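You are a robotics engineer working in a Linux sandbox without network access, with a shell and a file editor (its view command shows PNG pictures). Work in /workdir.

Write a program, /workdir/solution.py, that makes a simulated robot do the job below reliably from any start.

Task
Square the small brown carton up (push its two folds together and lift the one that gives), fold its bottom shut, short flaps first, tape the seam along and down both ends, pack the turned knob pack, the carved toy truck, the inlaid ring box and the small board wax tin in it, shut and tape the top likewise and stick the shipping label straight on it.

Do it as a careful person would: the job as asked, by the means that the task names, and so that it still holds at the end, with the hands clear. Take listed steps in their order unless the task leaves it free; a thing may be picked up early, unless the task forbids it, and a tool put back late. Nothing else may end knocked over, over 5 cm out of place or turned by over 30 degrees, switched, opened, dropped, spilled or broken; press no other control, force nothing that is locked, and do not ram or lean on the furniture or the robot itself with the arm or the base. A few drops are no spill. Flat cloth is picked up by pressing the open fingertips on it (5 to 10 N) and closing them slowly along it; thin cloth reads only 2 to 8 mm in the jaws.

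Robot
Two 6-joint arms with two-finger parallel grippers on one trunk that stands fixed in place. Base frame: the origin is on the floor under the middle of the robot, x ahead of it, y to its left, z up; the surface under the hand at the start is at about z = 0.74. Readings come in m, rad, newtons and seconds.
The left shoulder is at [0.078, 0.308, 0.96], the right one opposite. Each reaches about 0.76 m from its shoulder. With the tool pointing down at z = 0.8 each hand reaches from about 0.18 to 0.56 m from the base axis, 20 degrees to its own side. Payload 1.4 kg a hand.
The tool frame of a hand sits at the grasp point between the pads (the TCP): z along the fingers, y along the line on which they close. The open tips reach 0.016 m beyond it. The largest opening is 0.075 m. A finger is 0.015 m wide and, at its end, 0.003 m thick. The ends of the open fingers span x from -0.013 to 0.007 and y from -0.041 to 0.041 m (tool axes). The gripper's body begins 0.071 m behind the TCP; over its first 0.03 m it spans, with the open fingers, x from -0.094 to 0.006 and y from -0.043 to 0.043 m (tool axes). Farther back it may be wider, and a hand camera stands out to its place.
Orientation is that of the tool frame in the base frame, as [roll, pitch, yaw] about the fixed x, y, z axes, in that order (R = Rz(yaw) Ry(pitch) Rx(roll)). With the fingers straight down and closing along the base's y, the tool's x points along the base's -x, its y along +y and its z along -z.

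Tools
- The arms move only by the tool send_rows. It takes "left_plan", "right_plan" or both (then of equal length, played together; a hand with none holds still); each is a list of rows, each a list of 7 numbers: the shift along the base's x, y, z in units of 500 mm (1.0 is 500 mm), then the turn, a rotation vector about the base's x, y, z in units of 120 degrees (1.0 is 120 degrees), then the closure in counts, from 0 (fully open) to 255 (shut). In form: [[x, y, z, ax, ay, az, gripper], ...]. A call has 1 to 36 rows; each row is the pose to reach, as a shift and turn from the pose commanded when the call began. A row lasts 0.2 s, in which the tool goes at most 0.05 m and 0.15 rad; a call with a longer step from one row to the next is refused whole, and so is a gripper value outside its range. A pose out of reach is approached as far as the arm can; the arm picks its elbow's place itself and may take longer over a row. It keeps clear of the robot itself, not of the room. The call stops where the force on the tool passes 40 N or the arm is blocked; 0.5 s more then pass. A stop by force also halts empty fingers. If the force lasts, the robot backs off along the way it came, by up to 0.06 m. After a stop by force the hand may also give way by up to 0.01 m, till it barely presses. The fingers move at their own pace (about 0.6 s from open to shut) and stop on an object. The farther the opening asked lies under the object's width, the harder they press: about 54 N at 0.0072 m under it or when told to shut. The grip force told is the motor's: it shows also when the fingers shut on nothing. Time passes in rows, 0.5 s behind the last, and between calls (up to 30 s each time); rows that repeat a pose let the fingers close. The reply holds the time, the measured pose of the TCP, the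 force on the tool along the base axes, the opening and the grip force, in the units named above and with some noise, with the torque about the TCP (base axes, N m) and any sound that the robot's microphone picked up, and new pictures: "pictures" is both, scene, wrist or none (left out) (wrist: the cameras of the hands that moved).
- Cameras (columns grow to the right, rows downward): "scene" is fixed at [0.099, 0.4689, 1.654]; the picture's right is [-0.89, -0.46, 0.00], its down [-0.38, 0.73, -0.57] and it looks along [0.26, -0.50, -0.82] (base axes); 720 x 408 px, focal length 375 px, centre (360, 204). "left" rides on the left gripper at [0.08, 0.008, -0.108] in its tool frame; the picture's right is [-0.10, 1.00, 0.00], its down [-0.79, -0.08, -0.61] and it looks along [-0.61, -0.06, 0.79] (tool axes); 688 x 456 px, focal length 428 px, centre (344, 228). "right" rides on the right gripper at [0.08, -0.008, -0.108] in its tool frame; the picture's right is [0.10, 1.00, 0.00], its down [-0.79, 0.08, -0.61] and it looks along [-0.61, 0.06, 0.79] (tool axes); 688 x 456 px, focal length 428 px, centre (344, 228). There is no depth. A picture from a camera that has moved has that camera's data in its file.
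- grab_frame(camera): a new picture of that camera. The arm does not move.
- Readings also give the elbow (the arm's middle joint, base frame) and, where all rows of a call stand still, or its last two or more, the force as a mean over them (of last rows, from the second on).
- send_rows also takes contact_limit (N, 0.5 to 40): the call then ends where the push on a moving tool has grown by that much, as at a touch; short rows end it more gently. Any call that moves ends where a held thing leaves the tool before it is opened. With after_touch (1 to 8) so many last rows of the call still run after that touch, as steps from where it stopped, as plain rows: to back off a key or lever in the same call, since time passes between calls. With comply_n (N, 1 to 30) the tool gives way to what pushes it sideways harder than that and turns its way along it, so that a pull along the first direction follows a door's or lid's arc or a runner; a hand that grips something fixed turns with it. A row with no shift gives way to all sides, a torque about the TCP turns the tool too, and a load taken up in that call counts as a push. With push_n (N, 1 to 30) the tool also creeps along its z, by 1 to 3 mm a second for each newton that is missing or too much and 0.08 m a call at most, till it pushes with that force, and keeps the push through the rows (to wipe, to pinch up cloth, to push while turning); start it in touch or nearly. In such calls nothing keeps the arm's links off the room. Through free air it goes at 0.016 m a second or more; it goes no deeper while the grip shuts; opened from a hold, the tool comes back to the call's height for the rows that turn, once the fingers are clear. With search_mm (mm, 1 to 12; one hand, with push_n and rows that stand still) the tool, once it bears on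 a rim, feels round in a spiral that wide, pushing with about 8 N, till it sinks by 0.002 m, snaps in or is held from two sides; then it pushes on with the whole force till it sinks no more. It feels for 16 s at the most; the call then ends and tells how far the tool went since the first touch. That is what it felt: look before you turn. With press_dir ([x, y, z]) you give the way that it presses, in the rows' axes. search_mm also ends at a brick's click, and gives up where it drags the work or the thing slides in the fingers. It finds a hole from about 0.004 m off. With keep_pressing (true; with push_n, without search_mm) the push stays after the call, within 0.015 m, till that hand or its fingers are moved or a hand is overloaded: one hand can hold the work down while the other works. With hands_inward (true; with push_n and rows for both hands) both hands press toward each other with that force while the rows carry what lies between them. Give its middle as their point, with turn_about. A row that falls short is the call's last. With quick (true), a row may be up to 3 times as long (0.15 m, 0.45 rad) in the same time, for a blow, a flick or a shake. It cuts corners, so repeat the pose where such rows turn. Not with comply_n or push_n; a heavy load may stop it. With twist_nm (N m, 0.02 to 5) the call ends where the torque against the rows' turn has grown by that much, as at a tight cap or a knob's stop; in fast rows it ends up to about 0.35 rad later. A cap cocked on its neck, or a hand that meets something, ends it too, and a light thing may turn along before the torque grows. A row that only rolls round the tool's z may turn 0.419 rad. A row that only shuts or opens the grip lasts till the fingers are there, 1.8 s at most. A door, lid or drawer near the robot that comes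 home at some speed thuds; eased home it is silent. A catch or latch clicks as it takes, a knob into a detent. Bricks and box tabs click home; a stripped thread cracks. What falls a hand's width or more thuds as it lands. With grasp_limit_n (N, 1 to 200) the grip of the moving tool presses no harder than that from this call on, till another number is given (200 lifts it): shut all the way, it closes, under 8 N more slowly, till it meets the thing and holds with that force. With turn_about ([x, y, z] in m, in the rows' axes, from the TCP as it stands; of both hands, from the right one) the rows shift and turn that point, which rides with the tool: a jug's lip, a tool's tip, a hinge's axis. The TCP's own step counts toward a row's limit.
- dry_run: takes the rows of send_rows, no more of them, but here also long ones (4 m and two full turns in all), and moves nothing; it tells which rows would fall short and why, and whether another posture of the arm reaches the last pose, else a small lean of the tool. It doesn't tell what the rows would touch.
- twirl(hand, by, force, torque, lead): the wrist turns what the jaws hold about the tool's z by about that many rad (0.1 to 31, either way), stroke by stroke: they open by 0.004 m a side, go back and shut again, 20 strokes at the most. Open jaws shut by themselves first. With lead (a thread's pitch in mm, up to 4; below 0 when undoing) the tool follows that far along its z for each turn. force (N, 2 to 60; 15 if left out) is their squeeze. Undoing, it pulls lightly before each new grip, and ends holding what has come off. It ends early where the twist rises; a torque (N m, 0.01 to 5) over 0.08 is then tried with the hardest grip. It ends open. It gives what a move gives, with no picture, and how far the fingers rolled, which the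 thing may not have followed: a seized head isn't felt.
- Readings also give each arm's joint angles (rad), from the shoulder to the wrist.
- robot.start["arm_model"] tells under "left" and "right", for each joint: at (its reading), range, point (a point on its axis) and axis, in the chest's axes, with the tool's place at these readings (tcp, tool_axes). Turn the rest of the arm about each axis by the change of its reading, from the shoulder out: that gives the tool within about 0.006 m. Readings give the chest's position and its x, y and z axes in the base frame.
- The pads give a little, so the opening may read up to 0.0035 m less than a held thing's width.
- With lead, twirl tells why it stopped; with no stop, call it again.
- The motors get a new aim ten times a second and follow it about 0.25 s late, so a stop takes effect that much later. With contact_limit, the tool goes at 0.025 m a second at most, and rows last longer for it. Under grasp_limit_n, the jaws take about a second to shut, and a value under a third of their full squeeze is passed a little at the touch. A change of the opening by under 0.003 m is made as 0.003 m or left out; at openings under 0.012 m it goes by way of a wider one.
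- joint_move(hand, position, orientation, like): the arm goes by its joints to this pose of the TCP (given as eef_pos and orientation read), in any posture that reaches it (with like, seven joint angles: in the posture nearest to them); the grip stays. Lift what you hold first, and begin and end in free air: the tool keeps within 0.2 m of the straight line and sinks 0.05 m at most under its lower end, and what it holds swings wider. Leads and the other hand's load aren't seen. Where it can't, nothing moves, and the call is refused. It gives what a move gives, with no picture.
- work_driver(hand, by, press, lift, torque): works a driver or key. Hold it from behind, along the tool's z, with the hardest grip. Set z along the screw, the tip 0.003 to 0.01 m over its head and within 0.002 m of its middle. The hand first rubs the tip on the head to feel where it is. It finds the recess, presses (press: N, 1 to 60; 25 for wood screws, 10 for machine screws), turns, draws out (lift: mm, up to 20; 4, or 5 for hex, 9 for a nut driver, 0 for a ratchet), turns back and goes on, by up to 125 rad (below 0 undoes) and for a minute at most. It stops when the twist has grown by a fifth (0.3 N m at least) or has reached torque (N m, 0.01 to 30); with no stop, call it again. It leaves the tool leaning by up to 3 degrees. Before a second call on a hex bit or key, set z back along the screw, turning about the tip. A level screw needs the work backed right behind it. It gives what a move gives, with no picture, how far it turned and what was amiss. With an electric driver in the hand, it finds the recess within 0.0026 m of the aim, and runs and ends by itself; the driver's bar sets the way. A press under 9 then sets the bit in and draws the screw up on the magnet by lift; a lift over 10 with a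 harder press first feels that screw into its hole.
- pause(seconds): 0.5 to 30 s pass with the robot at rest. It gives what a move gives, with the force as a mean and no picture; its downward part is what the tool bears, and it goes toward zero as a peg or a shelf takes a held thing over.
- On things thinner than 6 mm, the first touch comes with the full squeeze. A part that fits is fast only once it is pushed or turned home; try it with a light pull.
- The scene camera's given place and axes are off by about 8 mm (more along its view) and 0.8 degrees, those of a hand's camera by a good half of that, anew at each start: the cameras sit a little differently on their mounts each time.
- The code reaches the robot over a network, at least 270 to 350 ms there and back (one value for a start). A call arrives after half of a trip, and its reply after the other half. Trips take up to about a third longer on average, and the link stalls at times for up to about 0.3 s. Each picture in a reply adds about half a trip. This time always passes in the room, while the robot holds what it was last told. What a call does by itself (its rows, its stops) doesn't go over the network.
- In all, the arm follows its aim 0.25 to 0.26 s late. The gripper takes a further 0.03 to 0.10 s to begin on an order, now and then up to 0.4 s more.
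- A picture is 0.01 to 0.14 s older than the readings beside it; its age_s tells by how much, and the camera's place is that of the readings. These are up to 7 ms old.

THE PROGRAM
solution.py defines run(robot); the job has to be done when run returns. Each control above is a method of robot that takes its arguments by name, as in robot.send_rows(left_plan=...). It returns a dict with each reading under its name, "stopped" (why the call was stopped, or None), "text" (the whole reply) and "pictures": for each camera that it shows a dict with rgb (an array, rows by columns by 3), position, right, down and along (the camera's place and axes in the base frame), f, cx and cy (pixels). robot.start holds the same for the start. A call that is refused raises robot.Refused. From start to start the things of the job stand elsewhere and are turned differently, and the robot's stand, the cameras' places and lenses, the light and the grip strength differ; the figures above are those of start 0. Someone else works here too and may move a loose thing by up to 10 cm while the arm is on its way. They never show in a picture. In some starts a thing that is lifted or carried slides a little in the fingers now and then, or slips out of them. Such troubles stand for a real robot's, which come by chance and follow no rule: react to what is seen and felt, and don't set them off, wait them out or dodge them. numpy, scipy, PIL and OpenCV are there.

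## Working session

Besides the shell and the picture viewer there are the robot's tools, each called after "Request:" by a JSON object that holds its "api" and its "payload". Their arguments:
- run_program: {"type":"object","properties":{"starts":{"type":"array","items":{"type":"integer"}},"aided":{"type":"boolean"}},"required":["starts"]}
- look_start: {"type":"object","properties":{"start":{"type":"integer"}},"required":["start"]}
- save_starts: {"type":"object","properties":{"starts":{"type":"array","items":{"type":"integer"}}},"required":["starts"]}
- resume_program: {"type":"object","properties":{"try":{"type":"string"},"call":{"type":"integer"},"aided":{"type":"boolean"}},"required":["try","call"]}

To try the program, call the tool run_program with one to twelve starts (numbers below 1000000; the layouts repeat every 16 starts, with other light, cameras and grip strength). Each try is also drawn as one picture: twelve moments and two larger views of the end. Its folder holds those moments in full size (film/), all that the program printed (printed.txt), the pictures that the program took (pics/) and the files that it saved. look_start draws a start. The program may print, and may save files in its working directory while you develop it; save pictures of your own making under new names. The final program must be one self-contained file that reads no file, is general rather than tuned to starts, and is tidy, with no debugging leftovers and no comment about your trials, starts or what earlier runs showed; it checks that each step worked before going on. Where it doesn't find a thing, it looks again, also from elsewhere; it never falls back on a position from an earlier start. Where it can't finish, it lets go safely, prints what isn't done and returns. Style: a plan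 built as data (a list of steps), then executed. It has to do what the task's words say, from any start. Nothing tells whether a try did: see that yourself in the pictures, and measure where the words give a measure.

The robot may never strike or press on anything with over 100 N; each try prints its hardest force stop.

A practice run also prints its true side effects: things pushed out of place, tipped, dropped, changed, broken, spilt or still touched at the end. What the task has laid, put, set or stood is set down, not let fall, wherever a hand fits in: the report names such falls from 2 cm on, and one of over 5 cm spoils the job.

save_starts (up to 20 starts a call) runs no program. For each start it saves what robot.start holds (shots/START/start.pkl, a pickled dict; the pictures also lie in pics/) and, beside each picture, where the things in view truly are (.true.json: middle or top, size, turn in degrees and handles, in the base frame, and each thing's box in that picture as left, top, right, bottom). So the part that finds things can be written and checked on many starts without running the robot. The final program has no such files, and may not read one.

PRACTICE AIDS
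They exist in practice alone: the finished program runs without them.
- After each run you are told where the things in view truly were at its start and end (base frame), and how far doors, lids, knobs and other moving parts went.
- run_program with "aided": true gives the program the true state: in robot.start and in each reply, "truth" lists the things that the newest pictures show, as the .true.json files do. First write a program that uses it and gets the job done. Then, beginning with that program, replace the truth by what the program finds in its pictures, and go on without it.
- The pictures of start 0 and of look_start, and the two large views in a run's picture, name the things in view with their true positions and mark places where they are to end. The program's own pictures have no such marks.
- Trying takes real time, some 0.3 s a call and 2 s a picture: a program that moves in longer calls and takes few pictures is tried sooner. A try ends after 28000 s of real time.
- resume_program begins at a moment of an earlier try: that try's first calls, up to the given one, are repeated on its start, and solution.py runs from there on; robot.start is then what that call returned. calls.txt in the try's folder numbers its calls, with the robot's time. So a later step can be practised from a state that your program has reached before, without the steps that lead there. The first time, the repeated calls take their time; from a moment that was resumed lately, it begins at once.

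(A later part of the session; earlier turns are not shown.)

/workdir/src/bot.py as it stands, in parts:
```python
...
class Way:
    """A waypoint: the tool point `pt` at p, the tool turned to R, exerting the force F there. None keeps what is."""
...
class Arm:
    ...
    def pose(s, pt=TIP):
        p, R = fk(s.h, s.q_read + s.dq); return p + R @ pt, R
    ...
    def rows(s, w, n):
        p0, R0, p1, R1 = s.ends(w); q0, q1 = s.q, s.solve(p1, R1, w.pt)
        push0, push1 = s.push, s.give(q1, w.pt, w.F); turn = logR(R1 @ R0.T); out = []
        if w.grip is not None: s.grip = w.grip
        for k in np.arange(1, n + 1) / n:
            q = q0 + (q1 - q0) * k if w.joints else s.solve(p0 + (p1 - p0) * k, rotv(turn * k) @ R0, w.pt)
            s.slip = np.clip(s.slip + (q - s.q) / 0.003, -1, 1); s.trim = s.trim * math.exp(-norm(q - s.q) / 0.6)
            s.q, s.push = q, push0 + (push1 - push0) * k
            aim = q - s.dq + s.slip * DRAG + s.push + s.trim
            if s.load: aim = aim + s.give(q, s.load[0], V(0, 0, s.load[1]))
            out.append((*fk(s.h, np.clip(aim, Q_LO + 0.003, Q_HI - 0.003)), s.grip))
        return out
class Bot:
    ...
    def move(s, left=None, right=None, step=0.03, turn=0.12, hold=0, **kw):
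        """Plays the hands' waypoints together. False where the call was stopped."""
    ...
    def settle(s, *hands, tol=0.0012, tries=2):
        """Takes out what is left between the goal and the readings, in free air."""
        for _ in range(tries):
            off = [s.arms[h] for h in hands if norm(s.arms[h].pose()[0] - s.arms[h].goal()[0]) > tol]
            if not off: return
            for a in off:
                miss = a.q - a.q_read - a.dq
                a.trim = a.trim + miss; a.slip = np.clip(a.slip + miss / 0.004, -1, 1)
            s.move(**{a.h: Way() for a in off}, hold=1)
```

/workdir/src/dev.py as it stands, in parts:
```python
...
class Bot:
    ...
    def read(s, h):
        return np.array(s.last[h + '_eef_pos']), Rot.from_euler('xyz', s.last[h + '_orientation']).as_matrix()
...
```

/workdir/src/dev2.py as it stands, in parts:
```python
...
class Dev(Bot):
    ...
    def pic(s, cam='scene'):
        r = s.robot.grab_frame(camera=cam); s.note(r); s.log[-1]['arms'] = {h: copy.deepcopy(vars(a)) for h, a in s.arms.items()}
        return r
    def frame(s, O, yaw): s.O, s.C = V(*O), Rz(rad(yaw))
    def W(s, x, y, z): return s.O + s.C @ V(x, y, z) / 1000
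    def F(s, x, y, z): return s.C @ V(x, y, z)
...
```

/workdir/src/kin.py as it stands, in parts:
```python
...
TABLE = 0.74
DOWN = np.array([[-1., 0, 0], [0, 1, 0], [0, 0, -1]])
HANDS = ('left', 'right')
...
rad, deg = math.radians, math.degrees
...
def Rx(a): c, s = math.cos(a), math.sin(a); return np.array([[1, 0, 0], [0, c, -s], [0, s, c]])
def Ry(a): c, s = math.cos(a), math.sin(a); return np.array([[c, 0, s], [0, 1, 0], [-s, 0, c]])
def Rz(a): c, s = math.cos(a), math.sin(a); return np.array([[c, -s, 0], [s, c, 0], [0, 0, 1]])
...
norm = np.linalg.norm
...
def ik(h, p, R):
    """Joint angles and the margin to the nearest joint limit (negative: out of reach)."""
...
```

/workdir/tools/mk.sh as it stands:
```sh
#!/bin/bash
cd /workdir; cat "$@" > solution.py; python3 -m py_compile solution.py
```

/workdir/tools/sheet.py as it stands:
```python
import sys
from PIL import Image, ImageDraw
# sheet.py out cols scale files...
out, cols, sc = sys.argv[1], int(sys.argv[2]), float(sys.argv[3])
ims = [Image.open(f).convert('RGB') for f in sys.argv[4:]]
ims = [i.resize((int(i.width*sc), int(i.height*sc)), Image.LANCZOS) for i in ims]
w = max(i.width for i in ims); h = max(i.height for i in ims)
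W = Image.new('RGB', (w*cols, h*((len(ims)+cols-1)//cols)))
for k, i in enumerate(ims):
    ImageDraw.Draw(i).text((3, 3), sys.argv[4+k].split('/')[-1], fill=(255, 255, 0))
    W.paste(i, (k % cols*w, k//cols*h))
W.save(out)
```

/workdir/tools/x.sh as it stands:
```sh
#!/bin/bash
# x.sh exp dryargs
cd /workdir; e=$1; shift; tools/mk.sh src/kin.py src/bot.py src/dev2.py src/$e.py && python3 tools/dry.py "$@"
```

Request:
{"api": "run_program", "payload": {"starts": [9], "aided": true}}

```text
start 9: the program ran to its end; ended at 18 s after 11 calls; force stops 0; side effects: gp carton left is still touched; picture: runs/013_start9/film.png
truly, at the start (base frame, m): small brown carton middle [0.464, -0.133, 0.742], turned -95.0 degrees; turned knob pack middle [0.32, 0.332, 0.758], turned -18.0 degrees; small brown carton inside top [0.419, -0.129, 0.818], turned -95.0 degrees; carved toy truck middle [0.323, 0.158, 0.759], turned -51.0 degrees; inlaid ring box middle [0.426, 0.146, 0.759], turned -104.0 degrees; small board wax tin middle [0.573, 0.263, 0.755], turned -50.0 degrees; shipping label middle [0.575, 0.106, 0.815], turned -115.0 degrees; small brown carton left bottom flap middle [0.382, -0.091, 0.748], turned to 0.0 degrees (shut 90.0, open 0.0); small brown carton front bottom flap middle [0.375, -0.125, 0.742], turned to 0.0 degrees (shut 90.0, open 0.0); small brown carton left wall middle [0.467, -0.098, 0.748], turned to 2.0 degrees (shut 90.0, open 0.0); small brown carton back bottom flap middle [0.362, -0.274, 0.751], turned to 0.0 degrees (shut 90.0, open 0.0); small brown carton left top flap middle [0.552, -0.106, 0.748], turned to 0.0 degrees (shut 90.0, open 0.0); small brown carton back wall middle [0.45, -0.283, 0.751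], turned to 178.0 degrees (shut 90.0, open 0.0); small brown carton front top flap middle [0.552, -0.141, 0.742], turned to 0.0 degrees (shut 90.0, open 0.0); label feeder middle [0.599, 0.095, 0.777], turned -115.0 degrees; small brown carton back top flap middle [0.538, -0.291, 0.751], turned to 0.0 degrees (shut 90.0, open 0.0)
truly, at the end (base frame, m): small brown carton middle [0.47, -0.133, 0.742], turned -92.0 degrees; turned knob pack middle [0.32, 0.332, 0.758], turned -18.0 degrees; small brown carton inside top [0.426, -0.131, 0.818], turned -92.0 degrees; carved toy truck middle [0.323, 0.158, 0.759], turned -51.0 degrees; inlaid ring box middle [0.426, 0.146, 0.759], turned -104.0 degrees; small board wax tin middle [0.573, 0.263, 0.755], turned -50.0 degrees; shipping label middle [0.575, 0.106, 0.815], turned -115.0 degrees; small brown carton left wall middle [0.472, -0.098, 0.748], turned to 2.0 degrees (shut 90.0, open 0.0); small brown carton left bottom flap middle [0.387, -0.094, 0.748], turned to 0.0 degrees (shut 90.0, open 0.0); small brown carton left top flap middle [0.557, -0.101, 0.748], turned to 0.0 degrees (shut 90.0, open 0.0); small brown carton front bottom flap middle [0.382, -0.129, 0.742], turned to 0.1 degrees (shut 90.0, open 0.0); small brown carton back bottom flap middle [0.376, -0.279, 0.751], turned to 0.3 degrees (shut 90.0, open 0.0); small brown carton right bottom flap middle [0.378, -0.314, 0.744], turned to -0.1 degrees (shut 90.0, open 0.0); small brown carton front top flap middle [0.559, -0.137, 0.742], turned to 0.0 degrees (shut 90.0, open 0.0); small brown carton back wall middle [0.464, -0.283, 0.751], turned to 178.0 degrees (shut 90.0, open 0.0); label feeder middle [0.599, 0.095, 0.777], turned -115.0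 degrees
truly, parts that move: small brown carton left bottom flap turns from 90 (shut) to 0 (open) degrees: 0 at the start, 0 to 0 on the way, 0 at the end; small brown carton front bottom flap turns from 90 (shut) to 0 (open) degrees: 0 at the start, 0 to 0.1 on the way, 0.1 at the end; small brown carton left wall turns from 90 (shut) to 0 (open) degrees: 2 at the start, 2 to 2 on the way, 2 at the end; small brown carton back bottom flap turns from 90 (shut) to 0 (open) degrees: 0 at the start, 0 to 0.5 on the way, 0.3 at the end; small brown carton left top flap turns from 90 (shut) to 0 (open) degrees: 0 at the start, 0 to 0 on the way, 0 at the end; small brown carton back wall turns from 90 (shut) to 0 (open) degrees: 178 at the start, 178 to 178 on the way, 178 at the end; small brown carton front top flap turns from 90 (shut) to 0 (open) degrees: 0 at the start, 0 to 0 on the way, 0 at the end; small brown carton back top flap turns from 90 (shut) to 0 (open) degrees: 0 at the start, 0 to 0 on the way, 0 at the end
#1 l [-59 -7 94] F[1 2 1] r [172 -151 90] F[-1 0 2] lW=2 c[464 -133 742] -95 t0
#2 l [-59 -10 27] F[-2 -2 1] r [172 -148 21] F[-1 -0 1] lW=2 c[464 -133 742] -95 t0
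#3 l [-59 -11 24] F[-3 -4 -1] r [169 -144 18] F[0 -1 -0] lW=2 c[464 -133 742] -95 t0
#4 l [-60 -9 26] F[-2 -3 1] r [170 -144 20] F[-0 2 -2] lW=2 c[464 -133 742] -95 t0
#5 l [-62 -14 11] F[1 1 13] r [170 -139 3] F[-1 -2 1] lW=2 c[464 -133 742] -95 t0
#6 r [171 -127 6] F[1 -5 3] bb=0 lW=2 c[468 -133 742] -93 t0
#7 r [169 -103 27] F[-1 -0 -1] lW=2 c[470 -133 742] -92 t0
#8 r [170 -100 54] F[0 -0 -1] lW=2 c[470 -133 742] -92 t0
#10 r [170 -158 58] F[0 2 -1] lW=2 c[470 -133 742] -92 t0
```

```bash
cd /workdir; cat > src/e8.py <<'EOF'
def make(robot): return Dev(robot, 9)
def main(b):
    b.frame((0.464, -0.133, 0.74), -95.2); W, F = b.W, b.F
    Rl = b.C @ Rx(rad(20)) @ Ry(rad(-15)) @ DOWN; Rr = b.C @ Ry(rad(20)) @ Rz(rad(90)) @ DOWN
    b.move(left=Way(W(20, -140, 90), Rl, 255), right=Way(W(280, -100, 90), Rr, 255))
    b.move(left=Way(W(20, -140, 15)), right=Way(W(280, -100, 15)), step=0.02)
    b.move(left=Way(W(20, -140, -3), F=(0, 0, -1)), right=Way(W(280, -100, -3), F=(0, 0, -1)), step=0.005, hold=1)
    z = (b.left.pose()[0][2] - TABLE) * 1000; zr = (b.right.pose()[0][2] - TABLE) * 1000
    b.move(left=Way(W(20, -140, z + 7)), right=Way(W(280, -100, zr + 3)), step=0.005)
    b.settle('left')
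    b.move(left=Way(W(20, -122, z + 7)), step=0.004)
    b.pic('left')
    b.move(left=Way(W(20, -122, z + 3), F=(0, 0, -7)), step=0.004, hold=2)
    b.move(right=Way(W(260, -100, zr + 3), F=F(-3, 0, 0)), step=0.005, hold=1)
    arc = lambda a, f: Way(W(110 + 150 * math.cos(rad(a)), -100, zr + 3 + 150 * math.sin(rad(a - 2))), F=F(-f, 0, 1))
    b.move(right=[arc(a, 3) for a in (5, 10)], step=0.005, hold=1)
    b.move(right=[arc(a, 3) for a in (15, 20)], step=0.005, hold=1)
    b.pic('left')
EOF
tools/x.sh e8 9
```

```text
dry ok
```

Request:
{"api": "run_program", "payload": {"starts": [9], "aided": true}}

```text
start 9: the program ran to its end; ended at 22 s after 13 calls; force stops 0; side effects: gp carton left bottom is still touched; picture: runs/014_start9/film.png
truly, at the start (base frame, m): small brown carton middle [0.464, -0.133, 0.742], turned -95.0 degrees; turned knob pack middle [0.32, 0.332, 0.758], turned -18.0 degrees; small brown carton inside top [0.419, -0.129, 0.818], turned -95.0 degrees; carved toy truck middle [0.323, 0.158, 0.759], turned -51.0 degrees; inlaid ring box middle [0.426, 0.146, 0.759], turned -104.0 degrees; small board wax tin middle [0.573, 0.263, 0.755], turned -50.0 degrees; shipping label middle [0.575, 0.106, 0.815], turned -115.0 degrees; small brown carton left bottom flap middle [0.382, -0.091, 0.748], turned to 0.0 degrees (shut 90.0, open 0.0); small brown carton front bottom flap middle [0.375, -0.125, 0.742], turned to 0.0 degrees (shut 90.0, open 0.0); small brown carton left wall middle [0.467, -0.098, 0.748], turned to 2.0 degrees (shut 90.0, open 0.0); small brown carton back bottom flap middle [0.362, -0.274, 0.751], turned to 0.0 degrees (shut 90.0, open 0.0); small brown carton left top flap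 middle [0.552, -0.106, 0.748], turned to 0.0 degrees (shut 90.0, open 0.0); small brown carton back wall middle [0.45, -0.283, 0.751], turned to 178.0 degrees (shut 90.0, open 0.0); small brown carton front top flap middle [0.552, -0.141, 0.742], turned to 0.0 degrees (shut 90.0, open 0.0); label feeder middle [0.599, 0.095, 0.777], turned -115.0 degrees; small brown carton back top flap middle [0.538, -0.291, 0.751], turned to 0.0 degrees (shut 90.0, open 0.0)
truly, at the end (base frame, m): small brown carton middle [0.465, -0.131, 0.742], turned -95.0 degrees; turned knob pack middle [0.32, 0.332, 0.758], turned -18.0 degrees; small brown carton inside top [0.421, -0.128, 0.818], turned -95.0 degrees; carved toy truck middle [0.323, 0.158, 0.759], turned -51.0 degrees; inlaid ring box middle [0.426, 0.146, 0.759], turned -104.0 degrees; small board wax tin middle [0.573, 0.263, 0.755], turned -50.0 degrees; shipping label middle [0.575, 0.106, 0.815], turned -115.0 degrees; small brown carton front bottom flap middle [0.377, -0.124, 0.742], turned to -0.1 degrees (shut 90.0, open 0.0); small brown carton left bottom flap middle [0.384, -0.09, 0.748], turned to 0.5 degrees (shut 90.0, open 0.0); small brown carton right bottom flap middle [0.366, -0.309, 0.745], turned to 1.0 degrees (shut 90.0, open 0.0); small brown carton back bottom flap middle [0.365, -0.274, 0.752], turned to -1.0 degrees (shut 90.0, open 0.0); small brown carton left wall middle [0.468, -0.096, 0.748], turned to 2.0 degrees (shut 90.0, open 0.0); small brown carton right wall middle [0.45, -0.316, 0.744], turned to 2.0 degrees (shut 90.0, open 0.0); small brown carton back wall middle [0.453, -0.281, 0.751], turned to 178.0 degrees (shut 90.0, open 0.0); small brown carton front top flap middle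 [0.554, -0.139, 0.742], turned to 0.5 degrees (shut 90.0, open 0.0); small brown carton left top flap middle [0.553, -0.103, 0.748], turned to -0.0 degrees (shut 90.0, open 0.0)
truly, parts that move: small brown carton left bottom flap turns from 90 (shut) to 0 (open) degrees: 0 at the start, 0 to 0.5 on the way, 0.5 at the end; small brown carton front bottom flap turns from 90 (shut) to 0 (open) degrees: 0 at the start, -0.1 to 0 on the way, -0.1 at the end; small brown carton left wall turns from 90 (shut) to 0 (open) degrees: 2 at the start, 2 to 2 on the way, 2 at the end; small brown carton back bottom flap turns from 90 (shut) to 0 (open) degrees: 0 at the start, -1 to 0 on the way, -1 at the end; small brown carton left top flap turns from 90 (shut) to 0 (open) degrees: 0 at the start, 0 to 0 on the way, -0 at the end; small brown carton back wall turns from 90 (shut) to 0 (open) degrees: 178 at the start, 178 to 178 on the way, 178 at the end; small brown carton front top flap turns from 90 (shut) to 0 (open) degrees: 0 at the start, 0 to 0.5 on the way, 0.5 at the end; small brown carton back top flap turns from 90 (shut) to 0 (open) degrees: 0 at the start, 0 to 0 on the way, 0 at the end
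#1 l [20 -140 92] F[-6 -2 0] r [280 -100 88] F[-2 -3 1] lW=2 c[464 -133 742] -95 t0
#2 l [22 -141 18] F[-0 -0 1] r [280 -102 16] F[-1 0 1] lW=2 c[464 -133 742] -95 t0
#3 l [20 -143 7] F[-3 -3 6] r [281 -101 3] F[-0 -1 7] lW=2 c[464 -133 742] -95 t0
#4 l [20 -142 12] F[-3 -2 -1] r [280 -103 5] F[-1 -1 -1] lW=2 c[464 -133 742] -95 t0
#5 l [20 -140 11] F[2 1 -1] lW=2 c[464 -133 742] -95 t0
#6 l [18 -140 14] F[-1 0 -1] lW=2 c[464 -133 742] -95 t0
#7 l [19 -120 19] F[-3 -2 1] lW=2 c[464 -133 742] -95 t0
#9 l [20 -123 15] F[0 -1 12] lb=0 lW=2 c[464 -133 742] -95 t0
#10 r [258 -103 4] F[6 1 1] lb=0 lW=2 c[464 -133 742] -95 t0
#11 r [244 -105 29] F[1 -1 -1] bb=-1 ft=0 lb=0 lW=2 c[465 -131 742] -95 t0
#12 r [237 -103 55] F[-0 0 -2] bb=-1 ft=0 lb=0 lW=2 c[465 -131 742] -95 t0
```

```bash
cd /workdir; ls runs/014_start9/pics runs/013_start9/pics | grep png; python3 tools/sheet.py pics/a.png 2 0.9 runs/014_start9/pics/0[01][1-9]_left.png runs/013_start9/pics/0[01][1-9]_right.png
```

```text
000_left.png
000_right.png
000_scene.png
011_right.png
014_right.png
000_left.png
000_right.png
000_scene.png
010_left.png
016_left.png
```

View /workdir/pics/a.png

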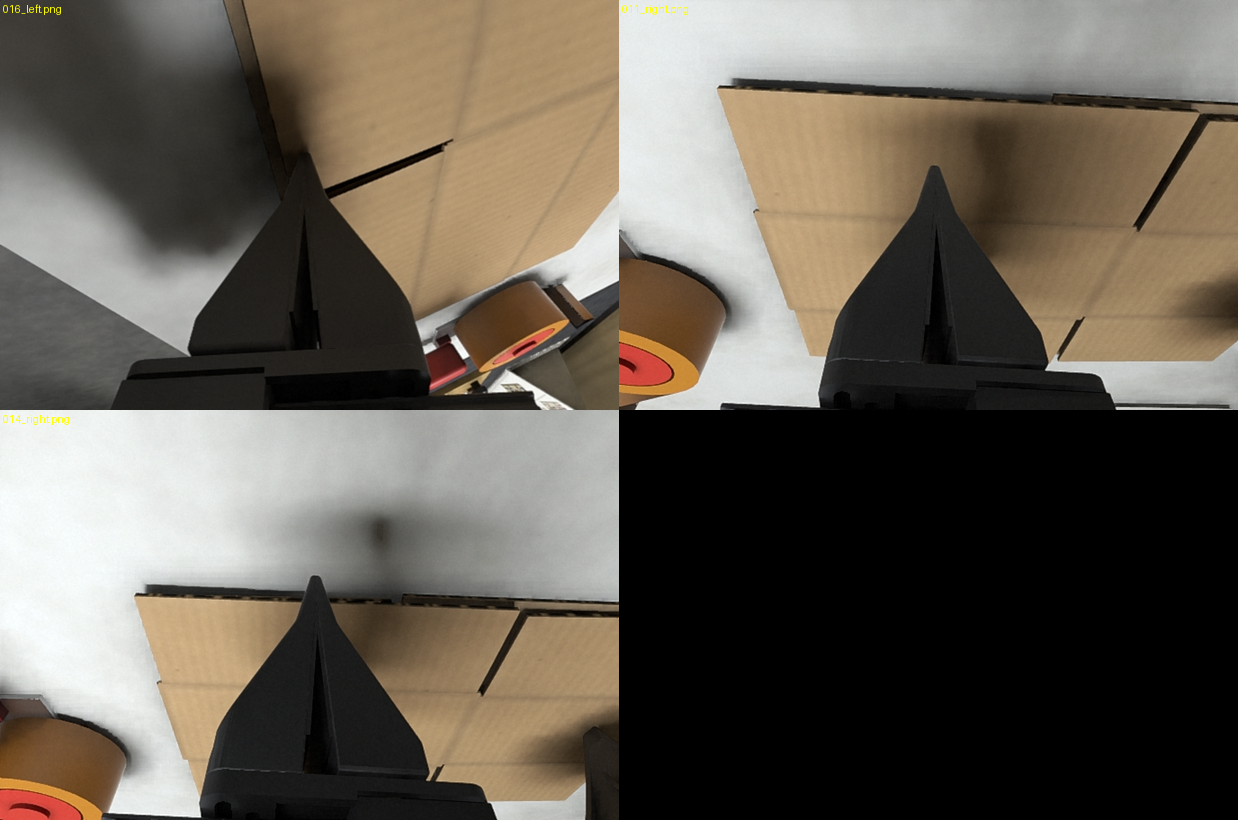

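```bash
cd /workdir; cat > tools/fr.py <<'EOF'
import sys; sys.path.insert(0,'/workdir/src')
from kin import *
np.set_printoptions(precision=1,suppress=True,linewidth=170)
rd = lambda r, h: (np.array(r[h + '_eef_pos']), Rot.from_euler('xyz', r[h + '_orientation']).as_matrix())
img=np.full((600,1500,3),255,'uint8')
for s,c in zip((9,25,3),((255,0,0),(0,150,0),(0,0,255))):
    D=pickle.load(open(f'/workdir/runs/012_start{s}/id.pkl','rb'))
    for i,h in enumerate(HANDS):
        qc=np.array([d[0][h] for d in D]); qm=np.array([ik(h,*rd(d[1],h))[0] for d in D])
        e=(qm-qc)[1:]; mv=qc[1:]-qm[:-1]; o=[]
        for j in range(6):
            for a,b in zip(mv[:,j].clip(-.1,.1),e[:,j]): cv2.circle(img,(int(125+250*j+a*1100),int(150+300*i-b*6000)),2,c,-1)
            cv2.line(img,(250*j,150+300*i),(250*j+240,150+300*i),(0,0,0)); cv2.line(img,(250*j+125,90+300*i),(250*j+125,210+300*i),(0,0,0))
        print(s,h[0],'drift',np.mean([abs(ik(h,*rd(d[2],h))[0]-ik(h,*rd(d[1],h))[0]) for d in D if d[2]],0)*1000)
cv2.imwrite('/workdir/pics/a.png',img)
EOF
python3 tools/fr.py
```

```text
9 l drift [0.3 0.6 0.9 1.2 0.8 0.8]
9 r drift [0.6 1.1 1.  0.9 0.8 0.6]
25 l drift [0.4 0.5 0.8 0.7 0.7 0.6]
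25 r drift [0.4 0.7 0.6 0.7 0.9 0.7]
3 l drift [0.3 0.8 0.9 0.7 0.3 0.3]
3 r drift [1.5 0.6 0.9 0.6 1.3 1.4]
```

View /workdir/pics/a.png

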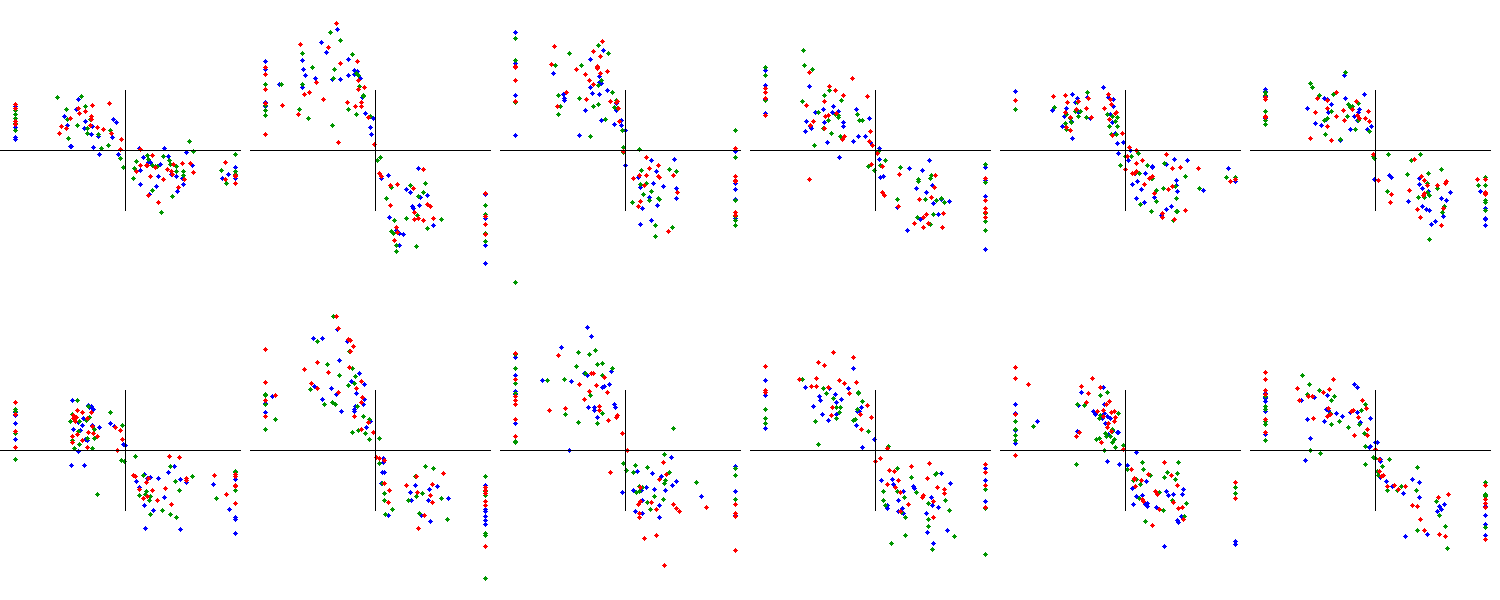

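```bash
cd /workdir; python3 - <<'EOF'
s=open('src/bot.py').read()
s=s.replace("""                a.trim = a.trim + miss; a.slip = np.clip(a.slip + miss / 0.004, -1, 1)
""","""                miss *= abs(miss) > 0.002
                slip = np.where(miss == 0, a.slip, np.sign(miss))
                a.trim = a.trim + miss * (0.5 + 0.5 * (slip * a.slip > 0.5)); a.slip = slip
""").replace("a.trim * math.exp(-norm(q - s.q) / 0.6)","a.trim").replace("s.trim * math.exp(-norm(q - s.q) / 0.6)","s.trim * np.exp(-abs(q - s.q) / 0.015)")
open('src/bot.py','w').write(s)
EOF
cat > src/e8.py <<'EOF'
def make(robot): return Dev(robot, 9, ('014_start9', 3))
def main(b):
    b.frame((0.464, -0.133, 0.74), -95.2); W, F = b.W, b.F
    z = (b.left.pose()[0][2] - TABLE) * 1000; zr = (b.right.pose()[0][2] - TABLE) * 1000
    b.move(left=Way(W(25, -123, z - 1)), right=Way(W(280, -100, zr + 3)), step=0.004)
    y = (b.C.T @ (b.left.pose()[0] - b.O))[1] * 1000
    b.move(left=Way(W(25, y, z + 6)), step=0.004); b.settle('left', tol=0.002, tries=3)
    b.move(left=Way(W(25, y + 6, z + 6)), step=0.004); b.settle('left', tol=0.002, tries=3)
    b.pic('left')
    b.move(left=Way(W(25, y + 6, z + 3), F=(0, 0, -5)), step=0.004, hold=2)
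    b.move(right=Way(W(260, -100, zr + 3), F=F(-3, 0, 0)), step=0.005, hold=1)
    arc = lambda a, f: Way(W(110 + 150 * math.cos(rad(a)), -100, zr + 3 + 150 * math.sin(rad(a - 2))), F=F(-f, 0, 1))
    b.move(right=[arc(a, 4) for a in (3, 5)], step=0.003, hold=1)
    b.move(right=[arc(a, 3) for a in (10,)], step=0.005, hold=1)
    b.move(right=[arc(a, 3) for a in (15, 20)], step=0.005, hold=1)
    b.pic('left')
EOF
tools/x.sh e8 014_start9 3
```

```text
dry ok
```

Request:
{"api": "resume_program", "payload": {"try": "014_start9", "call": 3, "aided": true}}

```text
start 9: the program ran to its end; ended at 26 s after 14 calls; force stops 0; side effects: gp carton right bottom is still touched; gp carton front bottom is still touched; picture: runs/015_start9/film.png
truly, at the start (base frame, m): small brown carton middle [0.464, -0.133, 0.742], turned -95.0 degrees; turned knob pack middle [0.32, 0.332, 0.758], turned -18.0 degrees; small brown carton inside top [0.419, -0.129, 0.818], turned -95.0 degrees; carved toy truck middle [0.323, 0.158, 0.759], turned -51.0 degrees; inlaid ring box middle [0.426, 0.146, 0.759], turned -104.0 degrees; small board wax tin middle [0.573, 0.263, 0.755], turned -50.0 degrees; shipping label middle [0.575, 0.106, 0.815], turned -115.0 degrees; small brown carton left bottom flap middle [0.382, -0.091, 0.748], turned to 0.0 degrees (shut 90.0, open 0.0); small brown carton front bottom flap middle [0.375, -0.125, 0.742], turned to 0.0 degrees (shut 90.0, open 0.0); small brown carton left wall middle [0.467, -0.098, 0.748], turned to 2.0 degrees (shut 90.0, open 0.0); small brown carton back bottom flap middle [0.362, -0.274, 0.751], turned to 0.0 degrees (shut 90.0, open 0.0); small brown carton left top flap middle [0.552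, -0.106, 0.748], turned to 0.0 degrees (shut 90.0, open 0.0); small brown carton back wall middle [0.45, -0.283, 0.751], turned to 178.0 degrees (shut 90.0, open 0.0); small brown carton front top flap middle [0.552, -0.141, 0.742], turned to 0.0 degrees (shut 90.0, open 0.0); label feeder middle [0.599, 0.095, 0.777], turned -115.0 degrees; small brown carton back top flap middle [0.538, -0.291, 0.751], turned to 0.0 degrees (shut 90.0, open 0.0)
truly, at the end (base frame, m): turned knob pack middle [0.32, 0.332, 0.758], turned -18.0 degrees; small brown carton inside top [0.431, -0.127, 0.819], turned -96.0 degrees; carved toy truck middle [0.323, 0.158, 0.759], turned -51.0 degrees; inlaid ring box middle [0.426, 0.146, 0.759], turned -104.0 degrees; small board wax tin middle [0.573, 0.263, 0.755], turned -50.0 degrees; shipping label middle [0.575, 0.106, 0.815], turned -115.0 degrees; small brown carton front bottom flap middle [0.387, -0.122, 0.742], turned to -1.2 degrees (shut 90.0, open 0.0); small brown carton left bottom flap middle [0.395, -0.084, 0.769], turned to 0.4 degrees (shut 90.0, open 0.0); small brown carton right bottom flap middle [0.371, -0.303, 0.767], turned to 1.7 degrees (shut 90.0, open 0.0); small brown carton back bottom flap middle [0.372, -0.264, 0.793], turned to -0.6 degrees (shut 90.0, open 0.0); small brown carton right wall middle [0.455, -0.313, 0.765], turned to 17.7 degrees (shut 90.0, open 0.0); small brown carton left wall middle [0.48, -0.093, 0.769], turned to 17.7 degrees (shut 90.0, open 0.0); small brown carton back wall middle [0.46, -0.274, 0.792], turned to 162.3 degrees (shut 90.0, open 0.0); red tape gun middle [0.476, -0.512, 0.769], turned 0.0 degrees; small brown carton front top flap middle [0.564, -0.142,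 0.742], turned to 0.2 degrees (shut 90.0, open 0.0); small brown carton left top flap middle [0.564, -0.102, 0.768], turned to 0.0 degrees (shut 90.0, open 0.0)
truly, parts that move: small brown carton left bottom flap turns from 90 (shut) to 0 (open) degrees: 0 at the start, 0 to 0.4 on the way, 0.4 at the end; small brown carton front bottom flap turns from 90 (shut) to 0 (open) degrees: 0 at the start, -1.2 to 0 on the way, -1.2 at the end; small brown carton left wall turns from 90 (shut) to 0 (open) degrees: 2 at the start, 2 to 17.7 on the way, 17.7 at the end; small brown carton back bottom flap turns from 90 (shut) to 0 (open) degrees: 0 at the start, -0.6 to 0 on the way, -0.6 at the end; small brown carton left top flap turns from 90 (shut) to 0 (open) degrees: 0 at the start, 0 to 0 on the way, 0 at the end; small brown carton back wall turns from 90 (shut) to 0 (open) degrees: 178 at the start, 162.3 to 178 on the way, 162.3 at the end; small brown carton front top flap turns from 90 (shut) to 0 (open) degrees: 0 at the start, 0 to 0.2 on the way, 0.2 at the end; small brown carton back top flap turns from 90 (shut) to 0 (open) degrees: 0 at the start, 0 to 0 on the way, 0 at the end
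#4 l [23 -128 7] F[-6 -4 1] r [280 -103 5] F[-1 -0 -1] lW=2 c[470 -136 742] -96 t0
#5 l [24 -130 9] F[6 3 -3] lW=2 c[470 -136 742] -96 t0
#6 l [22 -130 9] F[2 1 -0] lW=2 c[470 -136 742] -96 t0
#7 l [22 -128 12] F[-1 0 -1] lW=2 c[470 -136 742] -96 t0
#8 l [25 -129 13] F[-1 -1 0] lW=2 c[470 -136 742] -96 t0
#9 l [26 -123 17] F[-2 -3 0] lW=2 c[471 -136 742] -96 t0
#10 l [24 -120 13] F[-4 -2 1] lW=2 c[473 -136 742] -97 t0
#12 l [24 -123 9] F[-2 -2 8] lW=2 c[473 -136 742] -97 t0
#13 r [255 -103 6] F[4 2 0] lW=2 c[474 -134 742] -97 t0
#14 r [253 -102 12] F[4 0 -2] lW=4 c[475 -132 742] -97 t0
#15 r [252 -101 27] F[3 0 -3] fb=-1 lW=9 c[475 -132 742] -96 t0
#16 r [247 -101 50] F[2 -0 -3] bb=-1 fb=-1 lW=18 c[475 -132 742] -96 t0
```

```bash
cd /workdir; cat > src/e8.py <<'EOF'
def make(robot): return Dev(robot, 9, ('015_start9', 16))
def main(b):
    b.frame((0.475, -0.132, 0.74), -96); W, F = b.W, b.F
    Rr = b.C @ Ry(rad(25)) @ Rz(rad(90)) @ DOWN
    def arc(a, f=0, y=-30, out=0):
        r = rad(a); return Way(W(110 + 150 * math.cos(r) + (6 + out) * math.sin(r) - 4, y, max(4, 3 + 150 * math.sin(r) - out * math.cos(r) - 18)), Rr, F=F(-f * math.sin(r) - f * 0.5, 0, f * math.cos(r) * 0.5))
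    b.move(right=Way(W(275, -100, 40)), step=0.01, hold=4)
    b.move(right=[Way(W(275, -30, 10), Rr), arc(10, 0)], step=0.015, hold=1)
    last = 10
    for top in (45, 90, 105, 125):
        b.move(right=[arc(a, 2) for a in np.arange(last, top + 1, 5)], step=0.015, hold=2)
        b.move(right=[arc(a, 0) for a in np.arange(top, top - 36, -5)], step=0.015, hold=4)
        last = top - 35
    b.pic()
EOF
tools/x.sh e8 015_start9 16
```

```text
dry ok
```

Request:
{"api": "resume_program", "payload": {"try": "015_start9", "call": 16, "aided": true}}

```text
start 9: the program ran to its end; ended at 59 s after 11 calls; force stops 0; side effects: gp carton front bottom is still touched; picture: runs/016_start9/film.png
truly, at the start (base frame, m): small brown carton middle [0.464, -0.133, 0.742], turned -95.0 degrees; turned knob pack middle [0.32, 0.332, 0.758], turned -18.0 degrees; small brown carton inside top [0.419, -0.129, 0.818], turned -95.0 degrees; carved toy truck middle [0.323, 0.158, 0.759], turned -51.0 degrees; inlaid ring box middle [0.426, 0.146, 0.759], turned -104.0 degrees; small board wax tin middle [0.573, 0.263, 0.755], turned -50.0 degrees; shipping label middle [0.575, 0.106, 0.815], turned -115.0 degrees; small brown carton left bottom flap middle [0.382, -0.091, 0.748], turned to 0.0 degrees (shut 90.0, open 0.0); small brown carton front bottom flap middle [0.375, -0.125, 0.742], turned to 0.0 degrees (shut 90.0, open 0.0); small brown carton left wall middle [0.467, -0.098, 0.748], turned to 2.0 degrees (shut 90.0, open 0.0); small brown carton back bottom flap middle [0.362, -0.274, 0.751], turned to 0.0 degrees (shut 90.0, open 0.0); small brown carton left top flap middle [0.552, -0.106, 0.748], turned to 0.0 degrees (shut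 90.0, open 0.0); small brown carton back wall middle [0.45, -0.283, 0.751], turned to 178.0 degrees (shut 90.0, open 0.0); small brown carton front top flap middle [0.552, -0.141, 0.742], turned to 0.0 degrees (shut 90.0, open 0.0); label feeder middle [0.599, 0.095, 0.777], turned -115.0 degrees; small brown carton back top flap middle [0.538, -0.291, 0.751], turned to 0.0 degrees (shut 90.0, open 0.0)
truly, at the end (base frame, m): small brown carton middle [0.486, -0.082, 0.742], turned -93.0 degrees; turned knob pack middle [0.32, 0.332, 0.758], turned -18.0 degrees; small brown carton inside top [0.441, -0.079, 0.818], turned -93.0 degrees; carved toy truck middle [0.323, 0.158, 0.759], turned -51.0 degrees; inlaid ring box middle [0.426, 0.146, 0.759], turned -104.0 degrees; small board wax tin middle [0.573, 0.263, 0.755], turned -50.0 degrees; shipping label middle [0.575, 0.106, 0.815], turned -115.0 degrees; small brown carton front bottom flap middle [0.397, -0.077, 0.742], turned to 1.1 degrees (shut 90.0, open 0.0); small brown carton back bottom flap middle [0.39, -0.225, 0.768], turned to 0.9 degrees (shut 90.0, open 0.0); small brown carton left bottom flap middle [0.403, -0.041, 0.758], turned to -1.0 degrees (shut 90.0, open 0.0); small brown carton back wall middle [0.479, -0.23, 0.768], turned to 171.2 degrees (shut 90.0, open 0.0); small brown carton left wall middle [0.488, -0.045, 0.757], turned to 8.8 degrees (shut 90.0, open 0.0); small brown carton back top flap middle [0.567, -0.234, 0.768], turned to 0.1 degrees (shut 90.0, open 0.0); small brown carton front top flap middle [0.575, -0.086, 0.742], turned to 0.5 degrees (shut 90.0, open 0.0); small brown carton left top flap middle [0.572, -0.05, 0.757], turned to 0.2 degrees (shut 90.0,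 open 0.0); red tape gun middle [0.476, -0.512, 0.769], turned 0.0 degrees
truly, parts that move: small brown carton left bottom flap turns from 90 (shut) to 0 (open) degrees: 0 at the start, -1.3 to 0.4 on the way, -1 at the end; small brown carton front bottom flap turns from 90 (shut) to 0 (open) degrees: 0 at the start, -1.2 to 3.7 on the way, 1.1 at the end; small brown carton left wall turns from 90 (shut) to 0 (open) degrees: 2 at the start, 2 to 37.8 on the way, 8.8 at the end; small brown carton back bottom flap turns from 90 (shut) to 0 (open) degrees: 0 at the start, -1.1 to 14 on the way, 0.9 at the end; small brown carton left top flap turns from 90 (shut) to 0 (open) degrees: 0 at the start, 0 to 1.7 on the way, 0.2 at the end; small brown carton back wall turns from 90 (shut) to 0 (open) degrees: 178 at the start, 142.2 to 178 on the way, 171.2 at the end; small brown carton front top flap turns from 90 (shut) to 0 (open) degrees: 0 at the start, 0 to 0.5 on the way, 0.5 at the end; small brown carton back top flap turns from 90 (shut) to 0 (open) degrees: 0 at the start, 0 to 0.1 on the way, 0.1 at the end
#17 r [275 -100 40] F[-1 -3 1] bb=-1 lW=2 c[475 -132 742] -96 t0
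#18 r [261 -30 8] F[3 3 0] bb=-1 lW=2 c[475 -132 742] -96 t0
#19 r [223 -20 90] F[5 1 -1] bb=-1 lW=36 c[478 -122 742] -94 t0
#20 r [257 -33 10] F[-1 -0 2] bb=-1 lW=8 c[478 -122 742] -94 t0
#21 r [171 -22 124] F[18 2 1] bb=14 fb=4 lb=-1 lt=2 lW=38 c[485 -85 758] -89 t8
#22 r [200 -26 109] F[-1 -1 0] bb=1 fb=1 ft=0 lb=-1 lW=9 c[486 -82 742] -93 t0
#23 r [58 -30 135] F[-0 -1 1] bb=1 fb=1 ft=0 lb=-1 lW=9 c[486 -82 742] -93 t0
#24 r [163 -30 127] F[-1 -3 0] bb=1 fb=1 ft=0 lb=-1 lW=9 c[486 -82 742] -93 t0
#25 r [18 -33 114] F[5 -1 2] bb=1 fb=1 ft=0 lb=-1 lW=9 c[486 -82 742] -93 t0
#26 r [113 -29 133] F[-1 1 -1] bb=1 fb=1 ft=0 lb=-1 lW=9 c[486 -82 742] -93 t0
```

View /workdir/runs/016_start9/film.png

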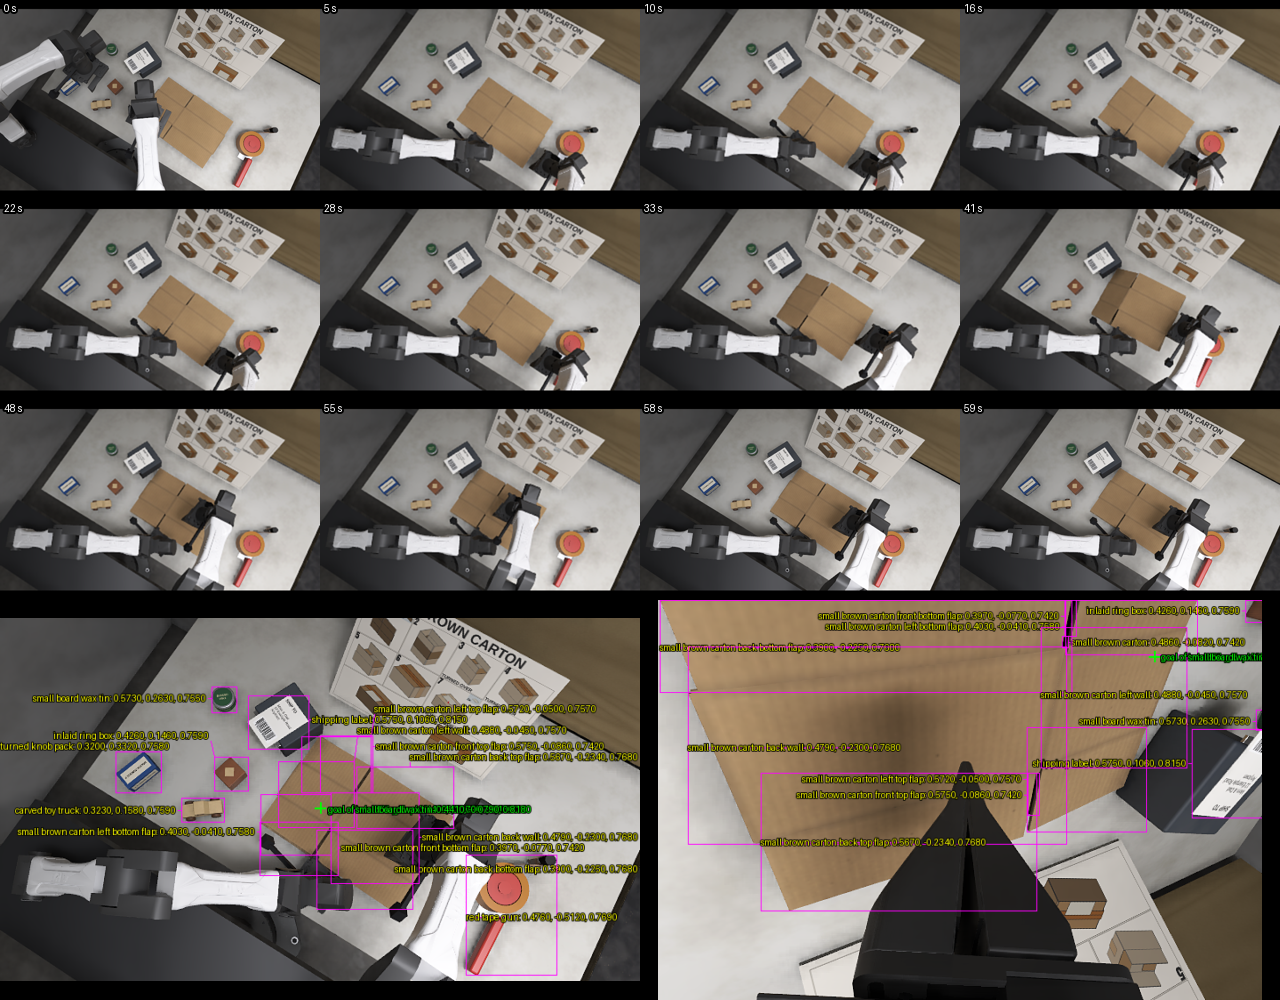

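```bash
cd /workdir; cat > src/e8.py <<'EOF'
def make(robot): return Dev(robot, 9, ('016_start9', 20))
def main(b):
    b.frame((0.478, -0.122, 0.74), -94); W, F = b.W, b.F
    Rr = b.C @ Ry(rad(25)) @ Rz(rad(90)) @ DOWN
    Rl = b.C @ Rx(rad(48)) @ Ry(rad(-25)) @ DOWN
    def arc(a, f=0, y=-30, out=0):
        r = rad(a); return Way(W(110 + 150 * math.cos(r) + (6 + out) * math.sin(r) - 4, y, max(4, 3 + 150 * math.sin(r) - out * math.cos(r) - 18)), Rr, F=F(-f * math.sin(r) - f * 0.5, 0, f * math.cos(r) * 0.5))
    b.move(left=[Way(W(40, -135, 25)), Way(W(45, -135, 18), Rl), Way(W(45, -112, 16))], step=0.01)
    b.move(left=Way(W(45, -112, 8), F=(0, 0, -8)), step=0.005, hold=1)
    last = 10
    for top in (60, 90, 105, 125):
        b.move(right=[arc(a, 2) for a in np.arange(last, top + 1, 5)], step=0.015, hold=2)
        if top == 90: b.pic()
        b.move(right=[arc(a, 0) for a in np.arange(top, top - 41, -5)], step=0.015, hold=4)
        last = top - 40
    b.pic()
EOF
tools/x.sh e8 016_start9 20
```

```text
dry ok
```

Request:
{"api": "resume_program", "payload": {"try": "016_start9", "call": 20, "aided": true}}

```text
start 9: the program ran to its end; ended at 71 s after 12 calls; force stops 0; side effects: gp carton right bottom is still touched; gp carton front bottom is still touched; picture: runs/017_start9/film.png
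truly, at the start (base frame, m): small brown carton middle [0.464, -0.133, 0.742], turned -95.0 degrees; turned knob pack middle [0.32, 0.332, 0.758], turned -18.0 degrees; small brown carton inside top [0.419, -0.129, 0.818], turned -95.0 degrees; carved toy truck middle [0.323, 0.158, 0.759], turned -51.0 degrees; inlaid ring box middle [0.426, 0.146, 0.759], turned -104.0 degrees; small board wax tin middle [0.573, 0.263, 0.755], turned -50.0 degrees; shipping label middle [0.575, 0.106, 0.815], turned -115.0 degrees; small brown carton left bottom flap middle [0.382, -0.091, 0.748], turned to 0.0 degrees (shut 90.0, open 0.0); small brown carton front bottom flap middle [0.375, -0.125, 0.742], turned to 0.0 degrees (shut 90.0, open 0.0); small brown carton left wall middle [0.467, -0.098, 0.748], turned to 2.0 degrees (shut 90.0, open 0.0); small brown carton back bottom flap middle [0.362, -0.274, 0.751], turned to 0.0 degrees (shut 90.0, open 0.0); small brown carton left top flap middle [0.552, -0.106, 0.748], turned to 0.0 degrees (shut 90.0, open 0.0); small brown carton back wall middle [0.45, -0.283, 0.751], turned to 178.0 degrees (shut 90.0, open 0.0); small brown carton front top flap middle [0.552, -0.141, 0.742], turned to 0.0 degrees (shut 90.0, open 0.0); label feeder middle [0.599, 0.095, 0.777], turned -115.0 degrees; small brown carton back top flap middle [0.538, -0.291, 0.751], turned to 0.0 degrees (shut 90.0, open 0.0)
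truly, at the end (base frame, m): small brown carton middle [0.489, -0.12, 0.742], turned -93.0 degrees; turned knob pack middle [0.32, 0.332, 0.758], turned -18.0 degrees; carved toy truck middle [0.323, 0.158, 0.759], turned -51.0 degrees; inlaid ring box middle [0.426, 0.146, 0.759], turned -104.0 degrees; small board wax tin middle [0.573, 0.263, 0.755], turned -50.0 degrees; shipping label middle [0.575, 0.106, 0.815], turned -115.0 degrees; small brown carton front bottom flap middle [0.4, -0.115, 0.742], turned to -0.0 degrees (shut 90.0, open 0.0); small brown carton right bottom flap middle [0.397, -0.234, 0.818], turned to 0.4 degrees (shut 90.0, open 0.0); small brown carton right wall middle [0.482, -0.239, 0.818], turned to 84.9 degrees (shut 90.0, open 0.0); small brown carton back wall middle [0.488, -0.134, 0.895], turned to 95.1 degrees (shut 90.0, open 0.0); small brown carton back bottom flap middle [0.399, -0.129, 0.896], turned to -1.0 degrees (shut 90.0, open 0.0); small brown carton right top flap middle [0.567, -0.243, 0.818], turned to 0.0 degrees (shut 90.0, open 0.0); small brown carton left bottom flap middle [0.41, -0.011, 0.819], turned to 0.4 degrees (shut 90.0, open 0.0); small brown carton back top flap middle [0.577, -0.139, 0.896], turned to -1.2 degrees (shut 90.0, open 0.0); small brown carton left wall middle [0.495, -0.015, 0.819], turned to 84.9 degrees (shut 90.0, open 0.0); small brown carton front top flap middle [0.578, -0.125, 0.742], turned to 0.4 degrees (shut 90.0, open 0.0)
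truly, parts that move: small brown carton left bottom flap turns from 90 (shut) to 0 (open) degrees: 0 at the start, 0 to 0.4 on the way, 0.4 at the end; small brown carton front bottom flap turns from 90 (shut) to 0 (open) degrees: 0 at the start, -1.2 to 2.1 on the way, -0 at the end; small brown carton left wall turns from 90 (shut) to 0 (open) degrees: 2 at the start, 2 to 130.1 on the way, 84.9 at the end; small brown carton back bottom flap turns from 90 (shut) to 0 (open) degrees: 0 at the start, -1.1 to 0 on the way, -1 at the end; small brown carton left top flap turns from 90 (shut) to 0 (open) degrees: 0 at the start, 0 to 12 on the way, 1.4 at the end; small brown carton back wall turns from 90 (shut) to 0 (open) degrees: 178 at the start, 49.9 to 178 on the way, 95.1 at the end; small brown carton front top flap turns from 90 (shut) to 0 (open) degrees: 0 at the start, 0 to 0.4 on the way, 0.4 at the end; small brown carton back top flap turns from 90 (shut) to 0 (open) degrees: 0 at the start, -6.3 to 0 on the way, -1.2 at the end
#21 l [46 -112 16] F[1 0 -0] bb=-1 lW=8 rb=1 c[486 -124 742] -94 t0
  NOTE chest axes: [[1.0, 0.0, 0.0002], [0.0, 1.0, -0.0001], [-0.0002, 0.0001, 1.0]]
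#22 l [48 -114 9] F[-2 -4 11] bb=-1 lW=8 rb=1 c[486 -124 742] -94 t0
#23 r [187 -32 118] F[4 -1 0] bb=-1 lW=57 rb=1 c[487 -118 742] -92 t0
#24 r [252 -29 37] F[-0 0 0] bb=-1 lW=19 rb=1 c[488 -118 742] -92 t0
#25 r [107 -34 134] F[2 3 -0] bb=-1 lW=91 rb=1 c[488 -118 742] -92 t0
#27 r [209 -28 100] F[-0 -2 0] bb=-1 lW=48 rb=1 rW=48 c[488 -118 742] -92 t0
#28 r [65 -33 129] F[2 1 1] bb=-1 lW=110 rb=1 rW=110 c[488 -118 742] -92 t0
#29 r [176 -30 121] F[-2 -3 -0] bb=-1 lW=63 rb=1 rW=63 c[488 -118 742] -92 t0
#30 r [24 -37 111] F[3 -1 3] bb=-1 bt=-6 fb=2 lt=12 lW=130 rb=0 rW=130 c[489 -120 744] -93 t2
#31 r [126 -30 132] F[0 -2 -1] bb=-1 bt=-1 lt=1 lW=85 rW=85 c[489 -120 742] -93 t0
```

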